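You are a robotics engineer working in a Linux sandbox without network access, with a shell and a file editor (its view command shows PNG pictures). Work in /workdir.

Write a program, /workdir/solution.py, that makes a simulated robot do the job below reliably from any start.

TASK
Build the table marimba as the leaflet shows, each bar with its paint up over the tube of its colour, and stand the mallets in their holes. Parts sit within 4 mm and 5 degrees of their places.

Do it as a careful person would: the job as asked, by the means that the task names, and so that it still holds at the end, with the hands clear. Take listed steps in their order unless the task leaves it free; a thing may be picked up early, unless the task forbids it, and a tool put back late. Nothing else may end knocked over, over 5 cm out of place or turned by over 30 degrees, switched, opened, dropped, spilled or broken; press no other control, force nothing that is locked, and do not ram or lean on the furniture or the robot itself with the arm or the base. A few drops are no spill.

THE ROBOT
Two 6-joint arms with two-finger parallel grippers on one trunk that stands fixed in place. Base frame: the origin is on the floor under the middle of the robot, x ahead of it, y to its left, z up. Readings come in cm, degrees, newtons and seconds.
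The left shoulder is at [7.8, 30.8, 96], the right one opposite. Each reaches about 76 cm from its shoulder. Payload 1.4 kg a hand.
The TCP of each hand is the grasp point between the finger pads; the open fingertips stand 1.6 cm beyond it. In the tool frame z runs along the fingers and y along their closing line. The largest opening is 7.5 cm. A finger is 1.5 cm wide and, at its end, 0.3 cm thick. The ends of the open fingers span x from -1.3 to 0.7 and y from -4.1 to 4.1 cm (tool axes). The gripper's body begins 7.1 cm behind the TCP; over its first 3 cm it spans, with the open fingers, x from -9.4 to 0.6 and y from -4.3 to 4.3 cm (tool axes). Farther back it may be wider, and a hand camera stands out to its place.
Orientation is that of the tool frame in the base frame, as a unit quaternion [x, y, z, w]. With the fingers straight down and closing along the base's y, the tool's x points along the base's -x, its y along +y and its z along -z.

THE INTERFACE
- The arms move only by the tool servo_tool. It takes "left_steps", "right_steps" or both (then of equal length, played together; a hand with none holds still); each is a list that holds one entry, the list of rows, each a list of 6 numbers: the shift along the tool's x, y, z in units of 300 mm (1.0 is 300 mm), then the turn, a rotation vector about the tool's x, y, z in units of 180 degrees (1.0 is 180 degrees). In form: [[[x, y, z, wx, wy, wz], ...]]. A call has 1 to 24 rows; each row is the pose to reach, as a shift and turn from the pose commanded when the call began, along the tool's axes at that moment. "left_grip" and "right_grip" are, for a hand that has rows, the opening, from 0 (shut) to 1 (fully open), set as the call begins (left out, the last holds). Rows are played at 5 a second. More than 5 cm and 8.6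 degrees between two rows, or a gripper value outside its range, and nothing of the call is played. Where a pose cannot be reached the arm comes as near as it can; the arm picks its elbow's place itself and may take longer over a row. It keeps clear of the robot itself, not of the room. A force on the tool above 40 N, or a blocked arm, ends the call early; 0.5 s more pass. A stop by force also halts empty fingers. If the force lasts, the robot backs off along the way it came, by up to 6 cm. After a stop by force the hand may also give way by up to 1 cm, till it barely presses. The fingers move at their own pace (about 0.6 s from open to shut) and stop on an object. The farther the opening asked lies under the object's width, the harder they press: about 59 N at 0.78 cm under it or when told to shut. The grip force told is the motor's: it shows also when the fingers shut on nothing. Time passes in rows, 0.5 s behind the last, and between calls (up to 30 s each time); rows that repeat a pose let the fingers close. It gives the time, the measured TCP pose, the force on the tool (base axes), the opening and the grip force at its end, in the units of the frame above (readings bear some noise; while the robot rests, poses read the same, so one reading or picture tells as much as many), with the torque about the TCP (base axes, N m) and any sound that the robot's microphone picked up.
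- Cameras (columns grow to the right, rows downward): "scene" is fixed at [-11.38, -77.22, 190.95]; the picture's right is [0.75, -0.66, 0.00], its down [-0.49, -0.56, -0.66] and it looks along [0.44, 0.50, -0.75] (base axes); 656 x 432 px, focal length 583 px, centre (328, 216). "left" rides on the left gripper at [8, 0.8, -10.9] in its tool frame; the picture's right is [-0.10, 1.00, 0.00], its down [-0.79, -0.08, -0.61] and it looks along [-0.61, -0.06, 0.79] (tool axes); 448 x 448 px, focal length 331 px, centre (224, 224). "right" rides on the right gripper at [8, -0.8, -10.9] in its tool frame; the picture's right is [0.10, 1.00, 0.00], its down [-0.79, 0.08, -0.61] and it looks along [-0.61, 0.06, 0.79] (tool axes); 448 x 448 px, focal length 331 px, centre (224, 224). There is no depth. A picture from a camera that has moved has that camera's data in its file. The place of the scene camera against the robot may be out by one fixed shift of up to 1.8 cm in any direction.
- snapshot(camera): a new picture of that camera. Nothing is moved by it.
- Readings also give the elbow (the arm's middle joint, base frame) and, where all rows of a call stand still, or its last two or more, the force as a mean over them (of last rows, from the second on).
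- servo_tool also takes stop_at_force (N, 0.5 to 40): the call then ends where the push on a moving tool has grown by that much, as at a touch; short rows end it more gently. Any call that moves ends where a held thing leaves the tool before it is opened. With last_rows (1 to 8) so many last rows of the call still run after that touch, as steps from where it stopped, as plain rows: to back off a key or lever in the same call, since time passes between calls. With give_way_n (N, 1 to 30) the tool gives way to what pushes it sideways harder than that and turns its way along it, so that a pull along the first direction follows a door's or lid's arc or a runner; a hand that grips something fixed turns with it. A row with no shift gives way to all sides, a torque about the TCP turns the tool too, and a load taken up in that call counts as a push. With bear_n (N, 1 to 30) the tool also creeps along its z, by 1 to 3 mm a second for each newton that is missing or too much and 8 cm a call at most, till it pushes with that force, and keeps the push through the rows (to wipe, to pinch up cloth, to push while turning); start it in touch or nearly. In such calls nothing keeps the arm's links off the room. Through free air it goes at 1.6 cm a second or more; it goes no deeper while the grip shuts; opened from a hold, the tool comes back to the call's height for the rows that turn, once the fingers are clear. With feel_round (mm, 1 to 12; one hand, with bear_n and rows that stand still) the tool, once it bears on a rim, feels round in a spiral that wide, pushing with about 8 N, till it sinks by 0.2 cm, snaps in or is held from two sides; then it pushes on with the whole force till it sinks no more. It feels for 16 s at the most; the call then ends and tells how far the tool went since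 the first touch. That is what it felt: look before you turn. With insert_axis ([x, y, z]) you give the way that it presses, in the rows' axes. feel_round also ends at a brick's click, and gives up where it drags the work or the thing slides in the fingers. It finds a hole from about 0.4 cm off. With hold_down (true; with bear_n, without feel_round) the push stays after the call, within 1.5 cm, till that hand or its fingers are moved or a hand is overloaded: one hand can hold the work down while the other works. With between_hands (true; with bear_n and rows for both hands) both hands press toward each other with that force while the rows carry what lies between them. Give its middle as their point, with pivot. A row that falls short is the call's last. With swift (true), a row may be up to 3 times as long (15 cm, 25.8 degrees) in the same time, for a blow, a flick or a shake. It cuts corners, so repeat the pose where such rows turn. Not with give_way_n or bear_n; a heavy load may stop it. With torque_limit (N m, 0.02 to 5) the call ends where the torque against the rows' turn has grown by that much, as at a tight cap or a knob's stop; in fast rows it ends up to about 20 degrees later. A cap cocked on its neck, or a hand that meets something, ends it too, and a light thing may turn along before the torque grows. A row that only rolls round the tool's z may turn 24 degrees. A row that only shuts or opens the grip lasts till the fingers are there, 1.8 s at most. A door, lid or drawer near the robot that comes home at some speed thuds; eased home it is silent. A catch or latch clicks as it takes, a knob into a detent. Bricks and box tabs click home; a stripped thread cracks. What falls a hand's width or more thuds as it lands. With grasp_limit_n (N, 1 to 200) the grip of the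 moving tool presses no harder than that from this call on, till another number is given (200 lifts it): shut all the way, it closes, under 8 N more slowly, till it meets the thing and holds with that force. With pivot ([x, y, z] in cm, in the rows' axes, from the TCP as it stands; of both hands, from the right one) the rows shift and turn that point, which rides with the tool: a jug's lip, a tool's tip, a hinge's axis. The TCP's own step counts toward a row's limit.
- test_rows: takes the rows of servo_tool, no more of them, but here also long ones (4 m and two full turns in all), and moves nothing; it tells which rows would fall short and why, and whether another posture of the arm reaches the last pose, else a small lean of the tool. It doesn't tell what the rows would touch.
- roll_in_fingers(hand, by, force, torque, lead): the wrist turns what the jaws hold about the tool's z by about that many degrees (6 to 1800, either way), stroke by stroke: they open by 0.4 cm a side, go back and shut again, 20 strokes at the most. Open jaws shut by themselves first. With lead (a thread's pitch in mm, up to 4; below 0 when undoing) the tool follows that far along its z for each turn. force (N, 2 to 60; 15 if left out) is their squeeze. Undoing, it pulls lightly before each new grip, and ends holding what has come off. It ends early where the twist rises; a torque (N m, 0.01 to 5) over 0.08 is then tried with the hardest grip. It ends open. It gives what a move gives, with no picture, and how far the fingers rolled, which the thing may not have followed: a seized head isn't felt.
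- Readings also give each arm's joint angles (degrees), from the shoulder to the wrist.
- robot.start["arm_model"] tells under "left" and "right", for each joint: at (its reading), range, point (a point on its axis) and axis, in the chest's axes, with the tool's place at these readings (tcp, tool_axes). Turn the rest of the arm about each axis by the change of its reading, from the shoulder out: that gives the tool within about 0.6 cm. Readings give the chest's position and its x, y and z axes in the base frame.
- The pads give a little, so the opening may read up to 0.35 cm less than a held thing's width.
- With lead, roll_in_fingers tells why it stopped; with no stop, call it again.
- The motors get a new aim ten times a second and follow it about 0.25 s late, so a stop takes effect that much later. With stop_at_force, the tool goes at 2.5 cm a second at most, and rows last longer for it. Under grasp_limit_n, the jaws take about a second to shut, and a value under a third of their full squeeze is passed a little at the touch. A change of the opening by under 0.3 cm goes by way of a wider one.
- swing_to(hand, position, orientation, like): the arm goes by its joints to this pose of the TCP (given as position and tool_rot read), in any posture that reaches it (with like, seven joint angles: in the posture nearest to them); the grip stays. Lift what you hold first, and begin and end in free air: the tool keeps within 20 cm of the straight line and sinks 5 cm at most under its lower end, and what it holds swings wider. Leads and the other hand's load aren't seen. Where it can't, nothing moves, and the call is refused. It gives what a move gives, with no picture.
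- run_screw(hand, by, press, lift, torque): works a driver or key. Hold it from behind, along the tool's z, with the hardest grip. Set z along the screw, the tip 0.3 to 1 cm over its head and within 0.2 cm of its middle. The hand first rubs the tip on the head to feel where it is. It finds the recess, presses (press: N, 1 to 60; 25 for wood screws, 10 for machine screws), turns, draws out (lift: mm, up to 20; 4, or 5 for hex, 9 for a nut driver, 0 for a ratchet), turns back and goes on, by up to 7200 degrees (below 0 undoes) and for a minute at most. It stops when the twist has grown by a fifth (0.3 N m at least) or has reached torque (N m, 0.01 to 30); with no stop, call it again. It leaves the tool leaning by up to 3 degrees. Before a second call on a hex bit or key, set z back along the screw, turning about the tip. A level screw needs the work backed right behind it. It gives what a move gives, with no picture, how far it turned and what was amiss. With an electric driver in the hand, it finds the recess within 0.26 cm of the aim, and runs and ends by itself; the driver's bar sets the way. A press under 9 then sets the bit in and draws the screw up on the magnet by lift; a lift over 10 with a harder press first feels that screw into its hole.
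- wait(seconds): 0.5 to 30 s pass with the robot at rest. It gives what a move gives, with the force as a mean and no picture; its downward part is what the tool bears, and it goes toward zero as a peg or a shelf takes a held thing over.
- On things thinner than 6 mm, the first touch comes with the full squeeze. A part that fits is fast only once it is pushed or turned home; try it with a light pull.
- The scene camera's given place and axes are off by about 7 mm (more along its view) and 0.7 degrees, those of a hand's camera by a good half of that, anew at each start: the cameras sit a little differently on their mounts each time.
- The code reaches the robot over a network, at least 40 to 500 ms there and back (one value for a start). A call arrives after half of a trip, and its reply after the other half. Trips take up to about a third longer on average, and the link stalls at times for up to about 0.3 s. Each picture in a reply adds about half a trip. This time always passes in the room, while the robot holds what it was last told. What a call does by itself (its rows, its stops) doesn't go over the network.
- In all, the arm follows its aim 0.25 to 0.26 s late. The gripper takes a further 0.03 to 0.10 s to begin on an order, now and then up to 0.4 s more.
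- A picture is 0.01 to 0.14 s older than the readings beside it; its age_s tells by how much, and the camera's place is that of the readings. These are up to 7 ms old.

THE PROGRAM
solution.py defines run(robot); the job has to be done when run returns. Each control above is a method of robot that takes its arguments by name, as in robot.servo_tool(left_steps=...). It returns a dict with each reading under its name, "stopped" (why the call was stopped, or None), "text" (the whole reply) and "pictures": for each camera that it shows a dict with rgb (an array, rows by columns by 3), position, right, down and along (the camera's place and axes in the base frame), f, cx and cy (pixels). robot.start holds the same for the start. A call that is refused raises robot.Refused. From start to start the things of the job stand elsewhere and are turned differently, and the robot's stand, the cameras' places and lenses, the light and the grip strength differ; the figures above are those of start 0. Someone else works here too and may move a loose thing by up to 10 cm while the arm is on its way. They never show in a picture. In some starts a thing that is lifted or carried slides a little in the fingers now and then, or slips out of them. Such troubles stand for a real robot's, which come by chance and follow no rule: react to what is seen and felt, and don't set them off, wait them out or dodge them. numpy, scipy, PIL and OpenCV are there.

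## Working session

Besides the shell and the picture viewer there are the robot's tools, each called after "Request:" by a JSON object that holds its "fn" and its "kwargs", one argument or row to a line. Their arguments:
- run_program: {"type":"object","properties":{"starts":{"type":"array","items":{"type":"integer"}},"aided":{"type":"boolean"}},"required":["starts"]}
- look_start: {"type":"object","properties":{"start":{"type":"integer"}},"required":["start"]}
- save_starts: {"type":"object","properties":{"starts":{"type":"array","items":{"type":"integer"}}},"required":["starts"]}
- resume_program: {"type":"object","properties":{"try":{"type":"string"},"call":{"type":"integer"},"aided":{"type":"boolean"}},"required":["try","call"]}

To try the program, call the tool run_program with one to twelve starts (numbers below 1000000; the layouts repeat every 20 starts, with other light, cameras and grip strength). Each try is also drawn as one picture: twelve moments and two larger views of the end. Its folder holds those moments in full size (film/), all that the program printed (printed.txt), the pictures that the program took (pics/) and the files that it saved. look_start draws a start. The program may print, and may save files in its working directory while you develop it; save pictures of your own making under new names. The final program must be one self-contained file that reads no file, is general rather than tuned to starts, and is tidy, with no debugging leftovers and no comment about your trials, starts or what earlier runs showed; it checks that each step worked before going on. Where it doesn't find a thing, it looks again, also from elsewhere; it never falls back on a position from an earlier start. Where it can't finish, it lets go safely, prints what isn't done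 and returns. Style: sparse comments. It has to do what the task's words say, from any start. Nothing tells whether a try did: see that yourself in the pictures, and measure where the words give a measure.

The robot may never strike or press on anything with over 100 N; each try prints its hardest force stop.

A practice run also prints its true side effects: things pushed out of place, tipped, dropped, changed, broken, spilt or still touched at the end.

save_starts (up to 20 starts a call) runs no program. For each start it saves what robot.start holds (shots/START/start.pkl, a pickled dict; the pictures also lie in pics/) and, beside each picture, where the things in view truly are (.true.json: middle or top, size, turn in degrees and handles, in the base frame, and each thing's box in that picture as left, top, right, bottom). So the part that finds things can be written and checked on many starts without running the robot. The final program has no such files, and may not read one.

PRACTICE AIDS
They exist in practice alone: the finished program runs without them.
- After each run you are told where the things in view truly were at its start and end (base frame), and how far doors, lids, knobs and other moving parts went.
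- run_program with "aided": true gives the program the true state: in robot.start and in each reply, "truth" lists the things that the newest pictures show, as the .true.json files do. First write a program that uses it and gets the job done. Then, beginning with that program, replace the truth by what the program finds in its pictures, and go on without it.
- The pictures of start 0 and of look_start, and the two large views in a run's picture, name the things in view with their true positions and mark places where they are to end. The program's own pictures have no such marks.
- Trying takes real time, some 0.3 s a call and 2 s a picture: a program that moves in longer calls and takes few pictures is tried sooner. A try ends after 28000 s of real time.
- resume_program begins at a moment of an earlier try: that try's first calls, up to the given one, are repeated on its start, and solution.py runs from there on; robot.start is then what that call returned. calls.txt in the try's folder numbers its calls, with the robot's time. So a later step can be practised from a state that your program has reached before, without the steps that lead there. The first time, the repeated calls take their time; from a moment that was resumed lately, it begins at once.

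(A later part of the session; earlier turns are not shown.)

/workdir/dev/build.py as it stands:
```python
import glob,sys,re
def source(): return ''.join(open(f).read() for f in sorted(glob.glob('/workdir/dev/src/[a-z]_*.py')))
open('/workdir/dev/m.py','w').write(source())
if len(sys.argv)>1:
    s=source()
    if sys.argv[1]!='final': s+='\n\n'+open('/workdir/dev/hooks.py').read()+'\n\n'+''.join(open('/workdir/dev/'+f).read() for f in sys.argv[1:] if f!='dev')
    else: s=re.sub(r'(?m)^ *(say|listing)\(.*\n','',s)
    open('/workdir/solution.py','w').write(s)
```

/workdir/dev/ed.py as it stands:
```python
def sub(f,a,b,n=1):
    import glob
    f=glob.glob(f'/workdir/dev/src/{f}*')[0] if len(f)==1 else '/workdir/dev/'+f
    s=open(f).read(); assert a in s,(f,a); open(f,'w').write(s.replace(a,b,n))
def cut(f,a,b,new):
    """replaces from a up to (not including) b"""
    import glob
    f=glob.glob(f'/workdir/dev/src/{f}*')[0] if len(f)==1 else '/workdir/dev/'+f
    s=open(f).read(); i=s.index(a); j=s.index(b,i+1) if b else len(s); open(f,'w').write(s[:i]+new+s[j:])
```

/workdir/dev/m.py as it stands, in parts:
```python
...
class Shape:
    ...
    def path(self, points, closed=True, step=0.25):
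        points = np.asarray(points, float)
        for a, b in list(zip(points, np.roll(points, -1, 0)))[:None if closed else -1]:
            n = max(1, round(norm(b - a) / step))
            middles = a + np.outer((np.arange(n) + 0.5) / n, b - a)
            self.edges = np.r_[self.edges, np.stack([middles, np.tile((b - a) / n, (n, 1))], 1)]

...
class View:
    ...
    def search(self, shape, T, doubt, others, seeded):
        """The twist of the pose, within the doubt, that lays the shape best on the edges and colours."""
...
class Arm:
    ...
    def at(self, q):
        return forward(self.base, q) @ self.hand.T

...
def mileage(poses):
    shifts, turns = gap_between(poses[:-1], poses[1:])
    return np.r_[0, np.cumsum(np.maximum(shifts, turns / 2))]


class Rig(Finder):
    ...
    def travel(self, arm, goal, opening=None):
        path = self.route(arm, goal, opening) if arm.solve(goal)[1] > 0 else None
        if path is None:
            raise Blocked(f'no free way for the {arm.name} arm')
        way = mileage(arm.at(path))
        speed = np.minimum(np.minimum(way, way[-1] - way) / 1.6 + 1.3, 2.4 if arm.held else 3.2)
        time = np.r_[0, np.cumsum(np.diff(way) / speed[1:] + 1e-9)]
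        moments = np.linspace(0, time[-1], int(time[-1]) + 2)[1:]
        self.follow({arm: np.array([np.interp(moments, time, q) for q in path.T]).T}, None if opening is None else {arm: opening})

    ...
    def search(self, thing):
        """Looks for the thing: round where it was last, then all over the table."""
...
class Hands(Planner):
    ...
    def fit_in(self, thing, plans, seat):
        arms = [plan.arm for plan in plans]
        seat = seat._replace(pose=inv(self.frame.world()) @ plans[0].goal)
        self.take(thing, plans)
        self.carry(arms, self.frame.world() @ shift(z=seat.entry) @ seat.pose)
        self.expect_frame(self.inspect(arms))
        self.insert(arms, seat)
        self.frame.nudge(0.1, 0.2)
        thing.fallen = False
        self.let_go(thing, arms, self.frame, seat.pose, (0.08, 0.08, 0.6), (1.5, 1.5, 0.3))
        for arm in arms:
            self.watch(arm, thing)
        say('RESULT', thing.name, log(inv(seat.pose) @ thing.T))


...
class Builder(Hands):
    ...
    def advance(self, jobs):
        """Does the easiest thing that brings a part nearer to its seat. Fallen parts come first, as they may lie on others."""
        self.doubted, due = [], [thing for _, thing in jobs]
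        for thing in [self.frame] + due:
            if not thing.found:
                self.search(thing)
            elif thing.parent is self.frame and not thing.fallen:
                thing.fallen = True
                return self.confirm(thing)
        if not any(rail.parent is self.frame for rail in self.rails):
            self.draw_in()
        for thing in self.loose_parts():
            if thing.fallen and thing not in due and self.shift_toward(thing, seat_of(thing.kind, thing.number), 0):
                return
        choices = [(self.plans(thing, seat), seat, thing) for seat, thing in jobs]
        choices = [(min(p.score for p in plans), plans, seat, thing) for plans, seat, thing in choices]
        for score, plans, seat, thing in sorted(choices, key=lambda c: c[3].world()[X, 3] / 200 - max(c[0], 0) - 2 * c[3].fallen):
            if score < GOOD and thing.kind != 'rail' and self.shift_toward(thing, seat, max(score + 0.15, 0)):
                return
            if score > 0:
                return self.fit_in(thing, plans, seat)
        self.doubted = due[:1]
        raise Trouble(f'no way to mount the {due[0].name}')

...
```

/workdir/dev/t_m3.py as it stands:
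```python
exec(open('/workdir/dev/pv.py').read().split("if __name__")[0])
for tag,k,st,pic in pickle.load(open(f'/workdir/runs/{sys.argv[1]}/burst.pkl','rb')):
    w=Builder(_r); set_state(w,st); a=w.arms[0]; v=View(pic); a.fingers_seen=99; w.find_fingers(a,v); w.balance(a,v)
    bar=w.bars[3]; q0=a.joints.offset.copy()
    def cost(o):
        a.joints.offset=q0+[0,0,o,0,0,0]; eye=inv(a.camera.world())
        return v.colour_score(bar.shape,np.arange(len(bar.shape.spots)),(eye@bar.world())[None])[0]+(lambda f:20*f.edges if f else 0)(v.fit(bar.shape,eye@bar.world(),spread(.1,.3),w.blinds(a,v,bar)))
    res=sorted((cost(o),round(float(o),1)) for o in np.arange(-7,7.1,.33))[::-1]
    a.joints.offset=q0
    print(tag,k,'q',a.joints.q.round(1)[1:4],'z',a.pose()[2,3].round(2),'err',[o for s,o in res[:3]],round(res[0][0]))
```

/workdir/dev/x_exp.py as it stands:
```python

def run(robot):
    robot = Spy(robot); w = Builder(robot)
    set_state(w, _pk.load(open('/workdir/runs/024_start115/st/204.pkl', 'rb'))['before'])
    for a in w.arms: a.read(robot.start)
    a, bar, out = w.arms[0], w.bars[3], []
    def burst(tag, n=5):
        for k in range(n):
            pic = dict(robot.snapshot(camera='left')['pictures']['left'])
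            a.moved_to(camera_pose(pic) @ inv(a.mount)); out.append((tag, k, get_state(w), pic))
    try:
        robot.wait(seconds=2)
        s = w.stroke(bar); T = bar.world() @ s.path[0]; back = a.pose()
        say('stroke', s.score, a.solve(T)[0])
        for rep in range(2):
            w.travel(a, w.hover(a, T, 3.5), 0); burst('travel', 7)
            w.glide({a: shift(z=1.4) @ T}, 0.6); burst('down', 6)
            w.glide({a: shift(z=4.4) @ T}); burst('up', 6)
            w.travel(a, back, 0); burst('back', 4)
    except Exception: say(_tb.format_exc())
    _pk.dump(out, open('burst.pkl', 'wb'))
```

```bash
cd /workdir/dev; cat > e_.py <<'E'
from ed import *
sub('i', """            if not thing.found:
                self.search(thing)
            elif thing.parent is self.frame and not thing.fallen:
""", """            if not thing.found:
                return self.search(thing)
            if thing.parent is self.frame and not thing.fallen:
""")
sub('h', "(0.08, 0.08, 0.6), (1.5, 1.5, 0.3))", "(0.08, 0.08, 0.1 if thing.kind == 'mallet' else 0.6), (1.5, 1.5, 0.3))")
sub('g', """        way = mileage(arm.at(path))
        speed = np.minimum(np.minimum(way, way[-1] - way) / 1.6 + 1.3, 2.4 if arm.held else 3.2)
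""", """        way = np.r_[0, np.cumsum(np.maximum(np.diff(mileage(arm.at(path))), 0.6 * abs(np.diff(path[:, :3], axis=0)).max(1)))]
        speed = np.minimum(np.minimum(way + 1.5, way[-1] - way) / 2.4 + 0.4, 2.4 if arm.held else 3.2)  # after a brisk stop the arm sways
""")
sub('g', "time = np.r_[0, np.cumsum(np.diff(way) / speed[1:] + 1e-9)]", "time = np.r_[0, np.cumsum(2 * np.diff(way) / (speed[1:] + speed[:-1]) + 1e-9)]")
E
python e_.py; python build.py x_exp.py
```

```text
(no output)
```

Request:
{"fn": "resume_program", "kwargs": {
  "try": "024_start115",
  "call": 486
}}

```text
start 115: the program ran to its end; ended at 853 s after 55 calls; force stops 0; side effects: none; picture: runs/027_start115/film.png
truly, at the start (base frame, cm): marimba frame middle [66.4, 0.2, 80.5], turned -85.0 degrees; pin rail middle [44.4, -0.8, 76.2], turned -86.0 degrees; marimba mallet middle [38.0, 12.4, 76.6], turned 0.0 degrees; pin rail middle [52.3, -3.6, 76.2], turned -92.0 degrees; marimba mallet middle [38.4, -17.7, 76.6], turned -1.0 degrees; red-rimmed bamboo tube middle [44.0, 36.4, 78.2], turned -90.0 degrees; red-tipped marimba bar middle [64.0, 34.7, 74.9], turned -6.0 degrees; orange-rimmed bamboo tube middle [44.0, 25.2, 77.8], turned -90.0 degrees; orange-tipped marimba bar middle [73.9, -33.3, 74.9], turned -27.0 degrees; yellow-rimmed bamboo tube middle [43.9, -38.2, 77.4], turned -90.0 degrees; yellow-tipped marimba bar middle [50.4, 33.8, 74.9], turned 6.0 degrees; green-rimmed bamboo tube middle [47.9, 48.1, 77.2], turned -117.0 degrees; green-tipped marimba bar middle [72.7, 32.8, 74.9], turned 2.0 degrees; teal-rimmed bamboo tube middle [45.4, -26.6, 76.9], turned -92.0 degrees; teal-tipped marimba bar middle [50.8, -39.6, 74.9], turned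 6.0 degrees; blue-rimmed bamboo tube middle [37.6, 29.4, 76.6], turned -94.0 degrees
truly, at the end (base frame, cm): marimba frame middle [66.4, 0.2, 80.5], turned -85.0 degrees; pin rail middle [70.8, 0.7, 87.4], turned -88.0 degrees; marimba mallet middle [38.0, 12.4, 76.6], turned 0.0 degrees; pin rail middle [61.9, -0.1, 87.4], turned -82.0 degrees; marimba mallet middle [38.4, -17.7, 76.6], turned -1.0 degrees; red-rimmed bamboo tube middle [64.9, 15.6, 81.3], turned -98.0 degrees; red-tipped marimba bar middle [64.9, 15.6, 88.0], turned -85.0 degrees; orange-rimmed bamboo tube middle [65.5, 11.2, 81.7], turned -128.0 degrees; orange-tipped marimba bar middle [73.9, -33.3, 74.9], turned -27.0 degrees; yellow-rimmed bamboo tube middle [65.8, 6.9, 82.1], turned -34.0 degrees; yellow-tipped marimba bar middle [65.7, 6.9, 88.0], turned 95.0 degrees; green-rimmed bamboo tube middle [66.2, 2.5, 82.3], turned -164.0 degrees; green-tipped marimba bar middle [72.4, 32.9, 74.9], turned 5.0 degrees; teal-rimmed bamboo tube middle [66.6, -2.0, 82.6], turned -45.0 degrees; teal-tipped marimba bar middle [50.8, -39.6, 74.9], turned 6.0 degrees; blue-rimmed bamboo tube middle [66.9, -6.3, 82.9], turned -125.0 degrees
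```

```bash
cd /workdir/dev; cut -c1-200 ../runs/027_start115/log.txt; python t_m3.py 027_start115 | grep -E '^\w+ [012] '
```

```text
[1 t=812] stroke 0.2893102823949747 [  7.23  77.82  24.32  32.91  -2.8  -32.8 ]
[2 t=820] mv left n=10 to [72.16 39.97 80.07] err [0.33 0.02 0.3 ] dq [ 0.04 -0.22  0.36 -1.21 -0.22  0.06] last [ 0.1   0.65 -0.77 -0.28 -0.07 -0.88] F [-0.4 -0.1  0.7] w 0.0 
[10 t=824] mv left n=5 to [72.16 39.96 77.97] err [-0.25  0.09 -0.52] dq [ 0.    0.18  0.54 -0.2   0.41  0.02] last [-0.01  0.33  0.08 -0.26  0.02 -0.01] F [-2.  -0.3 -0.2] w 0.0 
[17 t=828] mv left n=4 to [72.16 39.96 80.97] err [-0.07 -0.14  0.5 ] dq [-0.04 -1.2   1.37 -0.37 -0.29 -0.08] last [ 0.   -0.4  -0.77  1.05 -0.07 -0.02] F [ 2.   0.  -0.2] w 0.0 
[24 t=833] mv left n=10 to [61.31 33.52 84.42] err [ 0.03  0.03 -0.09] dq [-0.01  0.46 -0.73  0.59  0.07 -0.24] last [-0.1  -0.6   0.77  0.24  0.08  0.88] F [ 1.5  0.5 -0.6] w 0.0 
[29 t=838] mv left n=10 to [72.16 39.96 80.07] err [ 0.1  -0.02 -0.34] dq [ 0.03  0.62 -0.42 -0.31 -0.16  0.25] last [ 0.1   0.63 -0.75 -0.29 -0.07 -0.87] F [-3.7 -0.5  0.5] w 0.0 
[37 t=842] mv left n=5 to [72.16 39.96 77.97] err [-0.28  0.08 -0.67] dq [0.04 0.45 0.2  0.09 0.23 0.08] last [-0.01  0.22  0.25 -0.37  0.02 -0.05] F [1.  1.  0.2] w 0.0 
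[44 t=846] mv left n=4 to [72.16 39.96 80.97] err [0.34 0.02 0.89] dq [ 0.    0.1  -1.79  0.92 -0.09  0.02] last [-0.   -0.43 -0.78  1.06 -0.07 -0.05] F [ 2.7  0.5 -0.3] w 0.0 
[51 t=851] mv left n=10 to [61.31 33.52 84.42] err [-0.06 -0.04  0.17] dq [-0.12  0.08 -0.66  0.92  0.28 -0.08] last [-0.09 -0.62  0.82  0.21  0.07  0.85] F [ 2.6  0.8 -0.5] w 0.0 
travel 0 q [73.6 23.7 31.5] z 80.35 err [0.3, 0.6, -0.1] 24
travel 1 q [73.5 23.9 31.5] z 80.33 err [0.3, -0.1, 0.6] 25
travel 2 q [73.5 23.9 31.5] z 80.34 err [0.3, 0.6, -0.1] 25
down 0 q [75.6 25.3 29.5] z 77.46 err [-0.1, -0.4, 0.3] 15
down 1 q [75.7 25.3 29.4] z 77.45 err [-0.1, -0.4, 0.3] 16
down 2 q [75.7 25.3 29.4] z 77.45 err [-0.1, -0.4, 0.3] 16
up 0 q [72.  23.7 33.9] z 81.52 err [0.3, 0.6, -0.1] 27
up 1 q [72.  23.7 33.9] z 81.51 err [0.3, 0.6, 0.9] 28
up 2 q [72.  23.7 33.9] z 81.51 err [0.6, 0.3, -0.1] 24
back 0 q [50.4 51.3 43.2] z 84.32 err [-0.1, 0.3, -0.4] 34
back 1 q [50.4 51.2 43.2] z 84.33 err [-0.1, 0.3, -0.4] 34
back 2 q [50.4 51.2 43.2] z 84.33 err [-0.1, 0.3, -0.4] 34
travel 0 q [74.3 22.6 32.3] z 80.07 err [0.3, -0.1, 0.6] 18
travel 1 q [74.3 22.6 32.3] z 80.07 err [0.3, -0.1, 0.6] 25
travel 2 q [74.3 22.6 32.3] z 80.07 err [0.3, 0.6, -0.1] 18
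down 0 q [75.9 25.2 29.4] z 77.27 err [-0.1, -0.4, 0.3] 14
down 1 q [75.8 25.3 29.4] z 77.27 err [-0.4, -0.1, 0.3] 14
down 2 q [75.8 25.3 29.4] z 77.26 err [-0.1, 0.3, -0.4] 14
up 0 q [73.1 21.  34.9] z 81.86 err [0.6, 0.9, 0.3] 22
up 1 q [73.2 21.  34.9] z 81.85 err [0.6, 0.9, 0.3] 18
up 2 q [73.2 21.  34.9] z 81.85 err [0.9, 0.6, 0.3] 21
back 0 q [50.1 51.3 43.7] z 84.5 err [-0.1, 0.3, -0.4] 33
back 1 q [50.1 51.4 43.7] z 84.49 err [-0.1, 0.3, -0.4] 34
back 2 q [50.1 51.3 43.7] z 84.49 err [-0.1, 0.3, -0.4] 33
```

```bash
cd /workdir/dev; ls; ls src; wc -l src/*; cat build.py; grep -n "dbg\|traces" src/*.py hooks.py
```

```text
an7.py
an9.py
arm1.py
ba.py
bak
base0.py
base1.py
build.py
cal.py
crop.py
crop2.py
cs.py
cs2.py
cs3.py
dr.py
e1.py
e2.py
e3.py
e_.py
ed.py
f1.txt
f2.txt
fake.py
fit0.py
fs0.py
fs1.py
fs2.py
fs3.py
fs4.py
ft.py
grid.py
hooks.py
kin.py
lay.py
lg.sh
m.py
mod0.py
mont.py
mv.py
off.py
par.json
pv.py
q0.py
q1.py
q2.py
q3.py
q4.py
q5.py
q6.py
r1.py
r2.py
r3.py
r4.py
r5.py
r6.py
res.sh
show.py
sm.py
src
t1.py
t2.py
t3.py
t4.py
t5.py
t6.py
t7.py
t_c.py
t_c2.py
t_e.py
t_fing.py
t_fing2.py
t_geo.py
t_m.py
t_m2.py
t_m3.py
t_n.py
t_p.py
t_q.py
t_s.py
t_w.py
t_z.py
top.py
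v1.py
vis0.py
x1.py
x2.py
x3.py
x4.py
x5.py
x6.py
x_dr.py
x_drop.py
x_exp.py
x_m1.py
x_now.py
x_res.py
x_slip.py
zoom.py
a_geo.py
b_shapes.py
c_view.py
d_belief.py
e_arm.py
f_world.py
g_motion.py
h_hands.py
i_job.py
   134 src/a_geo.py
   257 src/b_shapes.py
   161 src/c_view.py
   115 src/d_belief.py
   102 src/e_arm.py
   288 src/f_world.py
   259 src/g_motion.py
   311 src/h_hands.py
   298 src/i_job.py
  1925 total
import glob,sys,re
def source(): return ''.join(open(f).read() for f in sorted(glob.glob('/workdir/dev/src/[a-z]_*.py')))
open('/workdir/dev/m.py','w').write(source())
if len(sys.argv)>1:
    s=source()
    if sys.argv[1]!='final': s+='\n\n'+open('/workdir/dev/hooks.py').read()+'\n\n'+''.join(open('/workdir/dev/'+f).read() for f in sys.argv[1:] if f!='dev')
    else: s=re.sub(r'(?m)^ *(say|listing)\(.*\n','',s)
    open('/workdir/solution.py','w').write(s)
src/f_world.py:254:    def candidates(self, thing, traces, guesses):
src/f_world.py:256:        loose = [*traces.likeliest(), *[thing.T] * (thing.parent is self.table)]
src/f_world.py:267:        traces, best = Traces(thing, self.sights, others, self.relief([thing]), self.frame.T[X, 3] - 34), Find(2, None, 0, False)
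src/f_world.py:268:        self.dbg, self.traces = [], traces
src/f_world.py:269:        for parent, T, move, rotate in self.candidates(thing, traces, guesses):
src/f_world.py:271:            if traces.cover((base @ T)[None])[0] > 0:
src/f_world.py:272:                T, merits = traces.fit(base @ T, thing.level_doubt(move, rotate, T))
src/f_world.py:273:                cover = traces.cover(T[None])[0]
src/f_world.py:275:                self.dbg.append((score, T, [cover, *merits], np.min(rotate)))
src/f_world.py:282:        say('LOCATE', thing.name, thing.found and (thing.world()[:3, 3], round(lean_of(thing.world()))), best[2:], [(round(float(s), 1), np.round(m, 1).tolist(), float(r)) for s, T, m, r in sorted(self.dbg, key=lambda d: -d[0])[:3]])
```

```bash
cd /workdir/dev; cat src/a_geo.py src/b_shapes.py
```

```text
"""Builds the table marimba in the leaflet's order: tubes, rails, bars, mallets.

Lengths are in cm and angles in degrees. Poses are 4 x 4 matrices, or stacks of them.
"""
import itertools
from collections import deque, namedtuple
from contextlib import suppress
from functools import partial

import cv2
import numpy as np
from scipy.spatial import ConvexHull
from scipy.spatial.transform import Rotation

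X, Y, Z = 0, 1, 2
RAD = np.pi / 180
RANDOM = np.random.default_rng(1)


# ---------------------------------------------------------------- poses

def shift(x=0.0, y=0.0, z=0.0):
    p = np.stack(np.broadcast_arrays(x, y, z), -1)
    T = np.zeros(p.shape[:-1] + (4, 4)) + np.eye(4)
    T[..., :3, 3] = p
    return T


def turn(axis, degrees):
    a, i, j = np.radians(degrees), (axis + 1) % 3, (axis + 2) % 3
    T = np.zeros(np.shape(a) + (4, 4)) + np.eye(4)
    T[..., i, i] = T[..., j, j] = np.cos(a)
    T[..., j, i], T[..., i, j] = np.sin(a), -np.sin(a)
    return T


def pose(rotation, position):
    T = shift(*np.moveaxis(np.asarray(position, float), -1, 0))
    T[..., :3, :3] = rotation.as_matrix()
    return T


def inv(T):
    return np.linalg.inv(T)


def place(T, points):
    return np.asarray(points, float) @ np.swapaxes(T[..., :3, :3], -1, -2) + (T[..., None, :3, 3] if T.ndim > 2 else T[:3, 3])


def exp(twist):
    return pose(Rotation.from_rotvec(twist[..., 3:] * RAD), twist[..., :3])


def log(T):
    return np.concatenate([T[..., :3, 3], Rotation.from_matrix(T[..., :3, :3]).as_rotvec() / RAD], -1)


def adjoint(T):
    R = T[:3, :3]
    return np.block([[R, np.cross(T[:3, 3], R.T).T * RAD], [np.zeros((3, 3)), R]])


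def norm(v):
    return np.linalg.norm(v, axis=-1)


def unit(v):
    return v / np.maximum(norm(v), 1e-9)[..., None]


def yaw_of(T):
    return np.arctan2(T[..., Y, X], T[..., X, X]) / RAD


def lean_of(T):
    return np.arccos(np.clip(T[..., Z, Z], -1, 1)) / RAD


def between(A, B, steps):
    """Poses on the straight way from A to B, at the fractions in steps."""
    return A @ exp(np.outer(steps, log(inv(A) @ B)))


def grid(*axes):
    return [a.ravel() for a in np.meshgrid(*axes, indexing='ij')]


DOWN = turn(Y, 180)


def reaching(heading, tilt):
    """Tool attitude with level jaws, the fingers leaning from straight down toward the heading."""
    return turn(Z, heading) @ turn(Y, -np.asarray(tilt, float)) @ DOWN


# ---------------------------------------------------------------- arm kinematics

UPPER, FORE, WRIST = 26.4, 25.22, 7.4
TOOL = DOWN @ shift(4.4, 0, 16.63)
JOINT_AXES = (Z, Y, Y, Y, X, Z)
JOINT_LOW = np.array([-100, -40, 0, -74, -88, -118])
JOINT_HIGH = np.array([100, 118, 160, 101, 88, 118])
LINKS = (np.eye(4), shift(x=2), shift(z=UPPER), shift(z=FORE), DOWN @ shift(z=-WRIST), np.eye(4))


def joint_frames(base, q):
    frames, T = [], base
    for k, axis in enumerate(JOINT_AXES):
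        T = T @ LINKS[k] @ turn(axis, q[..., k])
        frames.append(T)
    return frames + [T @ TOOL]


def forward(base, q):
    return joint_frames(base, q)[-1]


def inverse(base, T):
    """Joint angles for a tool pose, and the room left to the nearest limit (below 0: out of reach)."""
    W = inv(base) @ T @ inv(TOOL)
    yaw = np.arctan2(W[..., Y, 3], W[..., X, 3]) / RAD
    W = turn(Z, -yaw) @ W
    swing = -np.arcsin(np.clip(W[..., Y, Z], -1, 1)) / RAD
    pitch = np.arctan2(-W[..., X, Z], -W[..., Z, Z]) % (2 * np.pi)
    roll = np.arctan2(W[..., Y, X], W[..., Y, Y]) / RAD
    out, up = W[..., X, 3] - 2 - WRIST * np.sin(pitch), W[..., Z, 3] - WRIST * np.cos(pitch)
    span = np.hypot(out, up)
    bend = np.arccos(np.clip((span ** 2 - UPPER ** 2 - FORE ** 2) / (2 * UPPER * FORE), -1, 1))
    lift = np.arctan2(out, up) - np.arctan2(FORE * np.sin(bend), UPPER + FORE * np.cos(bend))
    q = np.stack([yaw, lift / RAD, bend / RAD, (pitch - lift - bend) / RAD, swing, roll], -1)
    return q, np.minimum(np.minimum(q - JOINT_LOW, JOINT_HIGH - q)[..., [0, 1, 3, 4, 5]].min(-1),
                         np.minimum(5 * (UPPER + FORE - span), JOINT_HIGH[2] - q[..., 2]))


# ---------------------------------------------------------------- shapes

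PAINTS = ('red', 'orange', 'yellow', 'green', 'teal', 'blue', 'purple', 'white')
SLOT_Y = (3.5 - np.arange(8)) * 4.4
FEET, SHELF_TOP, BOARD_TOP, BOARD_Y, DOWEL_TOP = 0.2, 9.49, 11.18, 20.0, 12.45
DOWEL_X = {1: 5.48, -1: 3.46}
TUBE_HEIGHT = (7.8, 6.95, 6.22, 5.86, 5.21, 4.67, 4.16, 3.92)
COLLAR, COLLAR_RADIUS = 1.4, 1.95
RAIL_TOP, FELT_TOP, PIN_TOP, END_PIN, RAIL_HOLE = 1.6, 1.88, 3.9, 15.42, 20.03
BAR_LENGTH = 19 - 0.8 * np.arange(8)
BAR_WIDTH, BAR_TOP = 3.53, 1.16
MALLET_HALF, MALLET_HEAD, MALLET_LEVEL, MALLET_DEPTH = 9.4, 8.1, 2.3, 3.95
FACES = 14


def ring(radius, z, count, x=0.0, y=0.0):
    a = np.arange(count) * 2 * np.pi / count
    return np.c_[x + radius * np.cos(a), y + radius * np.sin(a), np.full(count, z)]


def corners(x0, x1, y0, y1, z):
    return np.array([[x0, y0, z], [x1, y0, z], [x1, y1, z], [x0, y1, z]], float)


class Solids:
    """Convex bodies, each as its planes and a ball round it."""

    def __init__(self, planes=(), balls=()):
        self.planes, self.balls = np.reshape(planes, (-1, FACES, 4)), np.reshape(balls, (-1, 4))

    @staticmethod
    def hull(points):
        planes = np.unique(ConvexHull(points).equations.round(5), axis=0)
        assert len(planes) <= FACES
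        middle = (points.min(0) + points.max(0)) / 2
        return Solids(np.resize(planes, (FACES, 4)), [*middle, norm(points - middle).max()])

    @staticmethod
    def join(many):
        many = [Solids(), *many]
        return Solids(np.concatenate([s.planes for s in many]), np.concatenate([s.balls for s in many]))

    def moved(self, T, grow=0.0):
        return Solids(self.planes @ inv(T) - [0, 0, 0, grow], np.c_[place(T, self.balls[:, :3]), self.balls[:, 3] + grow])

    def free_share(self, points):
        """How much of the way from an eye at the origin to each point is free."""
        centre, radius = self.balls[:, :3], self.balls[:, 3]
        along, share = unit(points) @ centre.T, np.ones(len(points))
        i, k = np.nonzero(((centre ** 2).sum(1) - along ** 2 < radius ** 2) & (along - radius < norm(points)[:, None]))
        rate = (self.planes[k, :, :3] @ points[i, :, None])[..., 0]
        t = -(self.planes[k, :, 3] + 0.03) / np.where(abs(rate) < 1e-9, 1e-9, rate)
        enter, leave = np.where(rate < 0, t, 0).max(1, initial=0), np.where(rate >= 0, t, 1).min(1, initial=1)
        np.minimum.at(share, i[enter < leave], enter[enter < leave])
        return share

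    def hide(self, points):
        return self.free_share(points) < 1

    def surface(self, count):
        """Points spread evenly over the bodies' outside, and the outward direction at each."""
        low, high = (self.balls[:, :3] - self.balls[:, 3:]).min(0), (self.balls[:, :3] + self.balls[:, 3:]).max(0)
        points = np.c_[tuple(grid(*(np.arange(a, b, 0.3) for a, b in zip(low, high))))]
        points = points[abs(self.distance(points[:, None], 0) - 0.15) < 0.15]
        points = points[np.linspace(0, len(points) - 1, count).astype(int)]
        heights = np.moveaxis(self.planes @ np.c_[points, np.ones(count)].T, -1, 0)
        body = heights.max(2).argmin(1)
        planes = self.planes[body, heights[np.arange(count), body].argmax(1)]
        return points - heights.max(2).min(1)[:, None] * planes[:, :3], planes[:, :3]

    def tops(self, points):
        """The height of the highest body over each point (x, y), or 0."""
        top = np.zeros(len(points))
        for planes, ball in zip(self.planes, self.balls):
            i = np.nonzero(norm(points - ball[:2]) < ball[3])[0]
            rate = np.where(abs(planes[:, Z]) < 1e-6, 1e-6, planes[:, Z])
            z = -(points[i] @ planes[:, :2].T + planes[:, 3]) / rate
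            high, low = np.where(rate > 0, z, 99).min(1), np.where(rate < 0, z, -99).max(1)
            top[i] = np.maximum(top[i], high * (high > low))
        return top

    def distance(self, points, radii, most=3.0):
        """The least gap between the bodies and each set of balls in a stack."""
        flat = points.reshape(-1, 3)
        radii = np.broadcast_to(radii, points.shape[:-1]).ravel()
        gap = np.full(len(flat), most)
        low, high = flat.min(0), flat.max(0)
        for planes, ball in zip(self.planes, self.balls):
            if norm(ball[:3] - np.clip(ball[:3], low, high)) < ball[3] + radii.max() + most:
                i = np.nonzero(((flat - ball[:3]) ** 2).sum(1) < (ball[3] + radii + most) ** 2)[0]
                gap[i] = np.minimum(gap[i], (planes[:, :3] @ flat[i].T + planes[:, 3:]).max(0) - radii[i])
        return gap.reshape(points.shape[:-1]).min(-1)


class Shape:
    """What a thing shows (edges, round outlines, coloured spots), the room that it fills, and its holes or tip (probes)."""

    def __init__(self):
        self.edges, self.rods, self.balls, self.probes = np.zeros((0, 2, 3)), [], [], []
        self.spots, self.colours = np.zeros((0, 3)), np.zeros(0, str)
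        self.solids, self.fences, self.skin = Solids(), Solids(), np.zeros((0, 3))
        self.painted = None  # tells which points of its surface have the first of its two colours

    def path(self, points, closed=True, step=0.25):
        points = np.asarray(points, float)
        for a, b in list(zip(points, np.roll(points, -1, 0)))[:None if closed else -1]:
            n = max(1, round(norm(b - a) / step))
            middles = a + np.outer((np.arange(n) + 0.5) / n, b - a)
            self.edges = np.r_[self.edges, np.stack([middles, np.tile((b - a) / n, (n, 1))], 1)]

    def circle(self, radius, z, count=32, x=0.0, y=0.0):
        self.path(ring(radius / np.cos(np.pi / count), z, count, x, y), step=9)

    def fill(self, points, opaque=True):
        if opaque:
            self.solids = Solids.join([self.solids, Solids.hull(points)])
        self.fences = Solids.join([self.fences, Solids.hull(points)])
        self.skin = np.r_[self.skin, points]

    def prism(self, base, height, step=0.25):
        top = base + [0, 0, height]
        self.fill(np.r_[base, top])
        self.path(base, step=step)
        self.path(top, step=step)
        for a, b in zip(base, top):
            self.path([a, b], False)

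    def rod(self, radius, z0, z1, x=0.0, y=0.0, opaque=None):
        count = max(3, round((z1 - z0) / 0.3))
        self.rods += [(x, y, z0 + (z1 - z0) * (k + 0.5) / count, radius, (z1 - z0) / count) for k in range(count)]
        if opaque is not None:
            self.fill(np.r_[ring(radius, z0, 12, x, y), ring(radius, z1, 12, x, y)], opaque)

    def paint(self, colour, points):
        self.spots, self.colours = np.r_[self.spots, points], np.r_[self.colours, [colour] * len(points)]

    def outline(self, eye):
        """Edge points and the step along the edge at each, as seen from the eye."""
        found = [self.edges]
        if self.rods:
            rods = np.array(self.rods)
            to_eye = (eye - rods[:, :3]) * [1, 1, 0]
            c = np.minimum(rods[:, 3] / norm(to_eye), 1)[:, None]
            for side in (1, -1):
                out = c * unit(to_eye) + side * np.sqrt(1 - c * c) * np.cross([0, 0, 1], unit(to_eye))
                found.append(np.stack([rods[:, :3] + rods[:, 3:4] * out, rods[:, 4:] * [0, 0, side]], 1))
        for centre, radius in self.balls:
            c, to_eye = radius / norm(eye - centre), unit(eye - centre)
            u = unit(np.cross(to_eye, [0.3, 0.5, 0.8]))
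            out = ring(radius * np.sqrt(max(1 - c * c, 0)), 0, 32) @ [u, np.cross(to_eye, u), to_eye]
            found.append(np.stack([centre + c * radius * to_eye + out, np.cross(to_eye, out) * np.pi / 16], 1))
        return np.moveaxis(np.concatenate(found), 1, 0)


def frame_shape():
    s = Shape()
    for side, half in ((1, 7.6), (-1, 5.63)):
        s.prism(corners(-half, half, side * 19, side * 21, FEET), BOARD_TOP - FEET, 0.35)
        s.circle(0.55, BOARD_TOP, 16, 0, side * BOARD_Y)
        for x in (DOWEL_X[side], -DOWEL_X[side]):
            s.rod(0.3, BOARD_TOP, DOWEL_TOP - 0.3, x, side * BOARD_Y)
            s.fill(np.r_[ring(0.35, BOARD_TOP, 4, x, side * BOARD_Y), ring(0.35, DOWEL_TOP, 4, x, side * BOARD_Y)], False)
        s.paint('wood', [[-half, side * BOARD_Y, z] for z in (2, 5, 8, 10)])
    s.prism(corners(-2.8, 2.8, -19, 19, SHELF_TOP - 0.96), 0.96, 0.5)
    s.prism(corners(-4.96, 4.96, -19, 19, FEET), 1.35, 0.6)
    front = np.array([[1, 0, 0, 0], [-0.05, 1, 0, 0], [0, 0, 1, 0], [-6.36, 0, 0, 1]]).T
    s.prism(place(front, corners(0, 0.95, -19, 19, 7.39)), 3.06, 0.5)
    for k, y in enumerate(SLOT_Y):
        s.circle(1.725 - 0.048 * k, SHELF_TOP, 32, 0, y)
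        diamond = np.array([[0, 1.58, 0], [0, 0, 1.03], [0, -1.58, 0], [0, 0, -1.03]])
        s.path(place(front, diamond + [0, y, 8.79]), step=0.35)
        s.paint(PAINTS[k], place(front, diamond * 0.35 + [0, y, 8.79]))
        s.paint('wood', [[-3.5, y, FEET + 1.35]])
    return s


def tube_shape(k):
    s, top = Shape(), TUBE_HEIGHT[k]
    for radius, z in ((COLLAR_RADIUS, top), (1.375 - 0.05 * k, top), (COLLAR_RADIUS, top - COLLAR), (1.57 - 0.05 * k, 0)):
        s.circle(radius, z)
    s.probes.append([0, 0, 0])
    s.rod(COLLAR_RADIUS, top - COLLAR, top, opaque=True)
    s.rod(1.69 - 0.05 * k, 0.2, top - COLLAR, opaque=True)
    s.paint(PAINTS[k], np.r_[ring(1.65 - 0.025 * k, top, 10), ring(COLLAR_RADIUS, top - 0.6, 10)])
    s.paint('bamboo', np.r_[ring(1.69 - 0.05 * k, (top - COLLAR) / 2, 6), ring(1.69 - 0.05 * k, 0.7, 6), ring(0.8, 0, 3), [[0, 0, top]]])
    s.painted = lambda x, y, z: (z > top - COLLAR - 0.01) & (np.hypot(x, y) > 1.3 - 0.05 * k)
    return s


def rail_shape(sides=(1, -1)):
    s, reach = Shape(), np.array([-(-1 in sides), 1 in sides])
    s.prism(corners(-0.7, 0.7, *21.3 * reach, 0), RAIL_TOP, 0.4)
    s.prism(corners(-0.5, 0.5, *18 * reach, RAIL_TOP), FELT_TOP - RAIL_TOP, 0.5)
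    for side in sides:
        s.circle(0.33, RAIL_TOP, 12, 0, side * RAIL_HOLE)
        s.paint('wood', [[x, side * y, RAIL_TOP] for x in (-0.45, 0.45) for y in (18.6, 19.3, 20.8)])
        s.probes.append([0, side * RAIL_HOLE, 0])
        for y in side * SLOT_Y[:4] * END_PIN / SLOT_Y[0]:
            s.rod(0.15, FELT_TOP, PIN_TOP - 0.2, 0, y)
            s.fill(np.r_[ring(0.2, FELT_TOP, 4, 0, y), ring(0.2, PIN_TOP, 4, 0, y)], False)
            s.paint('felt', [[0, y - 1.4, FELT_TOP], [0, y + 1.4, FELT_TOP]])
    s.painted = lambda x, y, z: z < RAIL_TOP + 0.01
    return s


def bar_shape(k):
    s, half, w = Shape(), BAR_LENGTH[k] / 2, BAR_WIDTH / 2
    s.prism(corners(-half, half, -w, w, 0), BAR_TOP)
    for side in (1, -1):
        s.path([[side * (half - 2.4), -w, BAR_TOP], [side * (half - 2.4), w, BAR_TOP]], False)
        for z in (0, BAR_TOP):
            s.circle(0.28, z, 10, side * 0.556 * half)
        s.probes.append([side * 0.556 * half, 0, 0])
        s.paint(PAINTS[k], corners(side * (half - 1.8), side * (half - 0.6), -1.1, 1.1, BAR_TOP))
        s.paint('rosewood', np.r_[corners(side * (half - 3.1), side * 1.5, -1.1, 1.1, BAR_TOP),
                                  corners(side * (half - 0.8), side * 2.5, -1.1, 1.1, 0)])
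    s.painted = lambda x, y, z: (abs(x) > half - 2.4) & (z > BAR_TOP - 0.01)
    return s


def mallet_shape():
    s = Shape()
    s.rod(0.5, 0.4 - MALLET_HALF, MALLET_HEAD - 1.2, opaque=True)
    s.probes.append([0, 0, -MALLET_HALF])
    s.balls = [(np.array([0, 0, MALLET_HEAD]), 1.25), (np.array([0, 0, 0.5 - MALLET_HALF]), 0.5)]
    s.fill(np.r_[ring(1.2, MALLET_HEAD, 6), [[0, 0, MALLET_HEAD - 1.2], [0, 0, MALLET_HEAD + 1.2]]])
    s.paint('rubber', np.r_[ring(1.2, MALLET_HEAD, 8), ring(0.85, MALLET_HEAD + 0.85, 6), ring(0.85, MALLET_HEAD - 0.85, 6)])
    s.paint('beech', np.concatenate([ring(0.5, z, 4) for z in (-8.5, -7, -3, 0, 3, 6.3)]))
    s.painted = lambda x, y, z: z > MALLET_HEAD - 1.2
    return s


def rest_shape():
    s = Shape()
    s.prism(corners(-6.9, 6.9, -1.6, 1.6, 0), 0.4)
    for x, y in itertools.product((-5.5, 5.5), (-1.05, 1.05)):
        s.prism(corners(x - 0.5, x + 0.5, y - 0.5, y + 0.5, 0.4), 2.2)
    s.paint('beech', np.r_[corners(-5.5, 5.5, -1.05, 1.05, 2.6), corners(-3, 3, -1.2, 1.2, 0.4)])
    return s


FINGER = np.array([[0.84, 2.27, -5.5], [0.57, 0.75, -1.15], [0.55, 0.27, 1.6], [0.47, 0.02, 1.6], [-0.55, 0.02, 1.6],
                   [-1.68, 0.01, 0.37], [-3.1, 0.1, -1.33], [-6.1, 0.09, -3.83],
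                   [0.6, 0.2, -5.5], [-7.5, 0.1, -5.5], [-7.5, 2.2, -5.5], [-0.55, 0.25, 1.6]])


def finger_shape(opening):
    s = Shape()
    for side in (1, -1):
        f = (FINGER + [0, opening / 2, 0]) * [1, side, 1]
        s.fill(f[[1, 2, 3, 4, 5, 6, 8, 11]])
        s.fill(f[[0, 1, 6, 7, 8, 9, 10]])
        s.path(f[:8], False, 0.12)
    s.fill(np.r_[corners(-9.4, 0.9, -4.6, 4.6, -5.6), corners(-9.4, 0.9, -4.6, 4.6, -13)])
    return s
```

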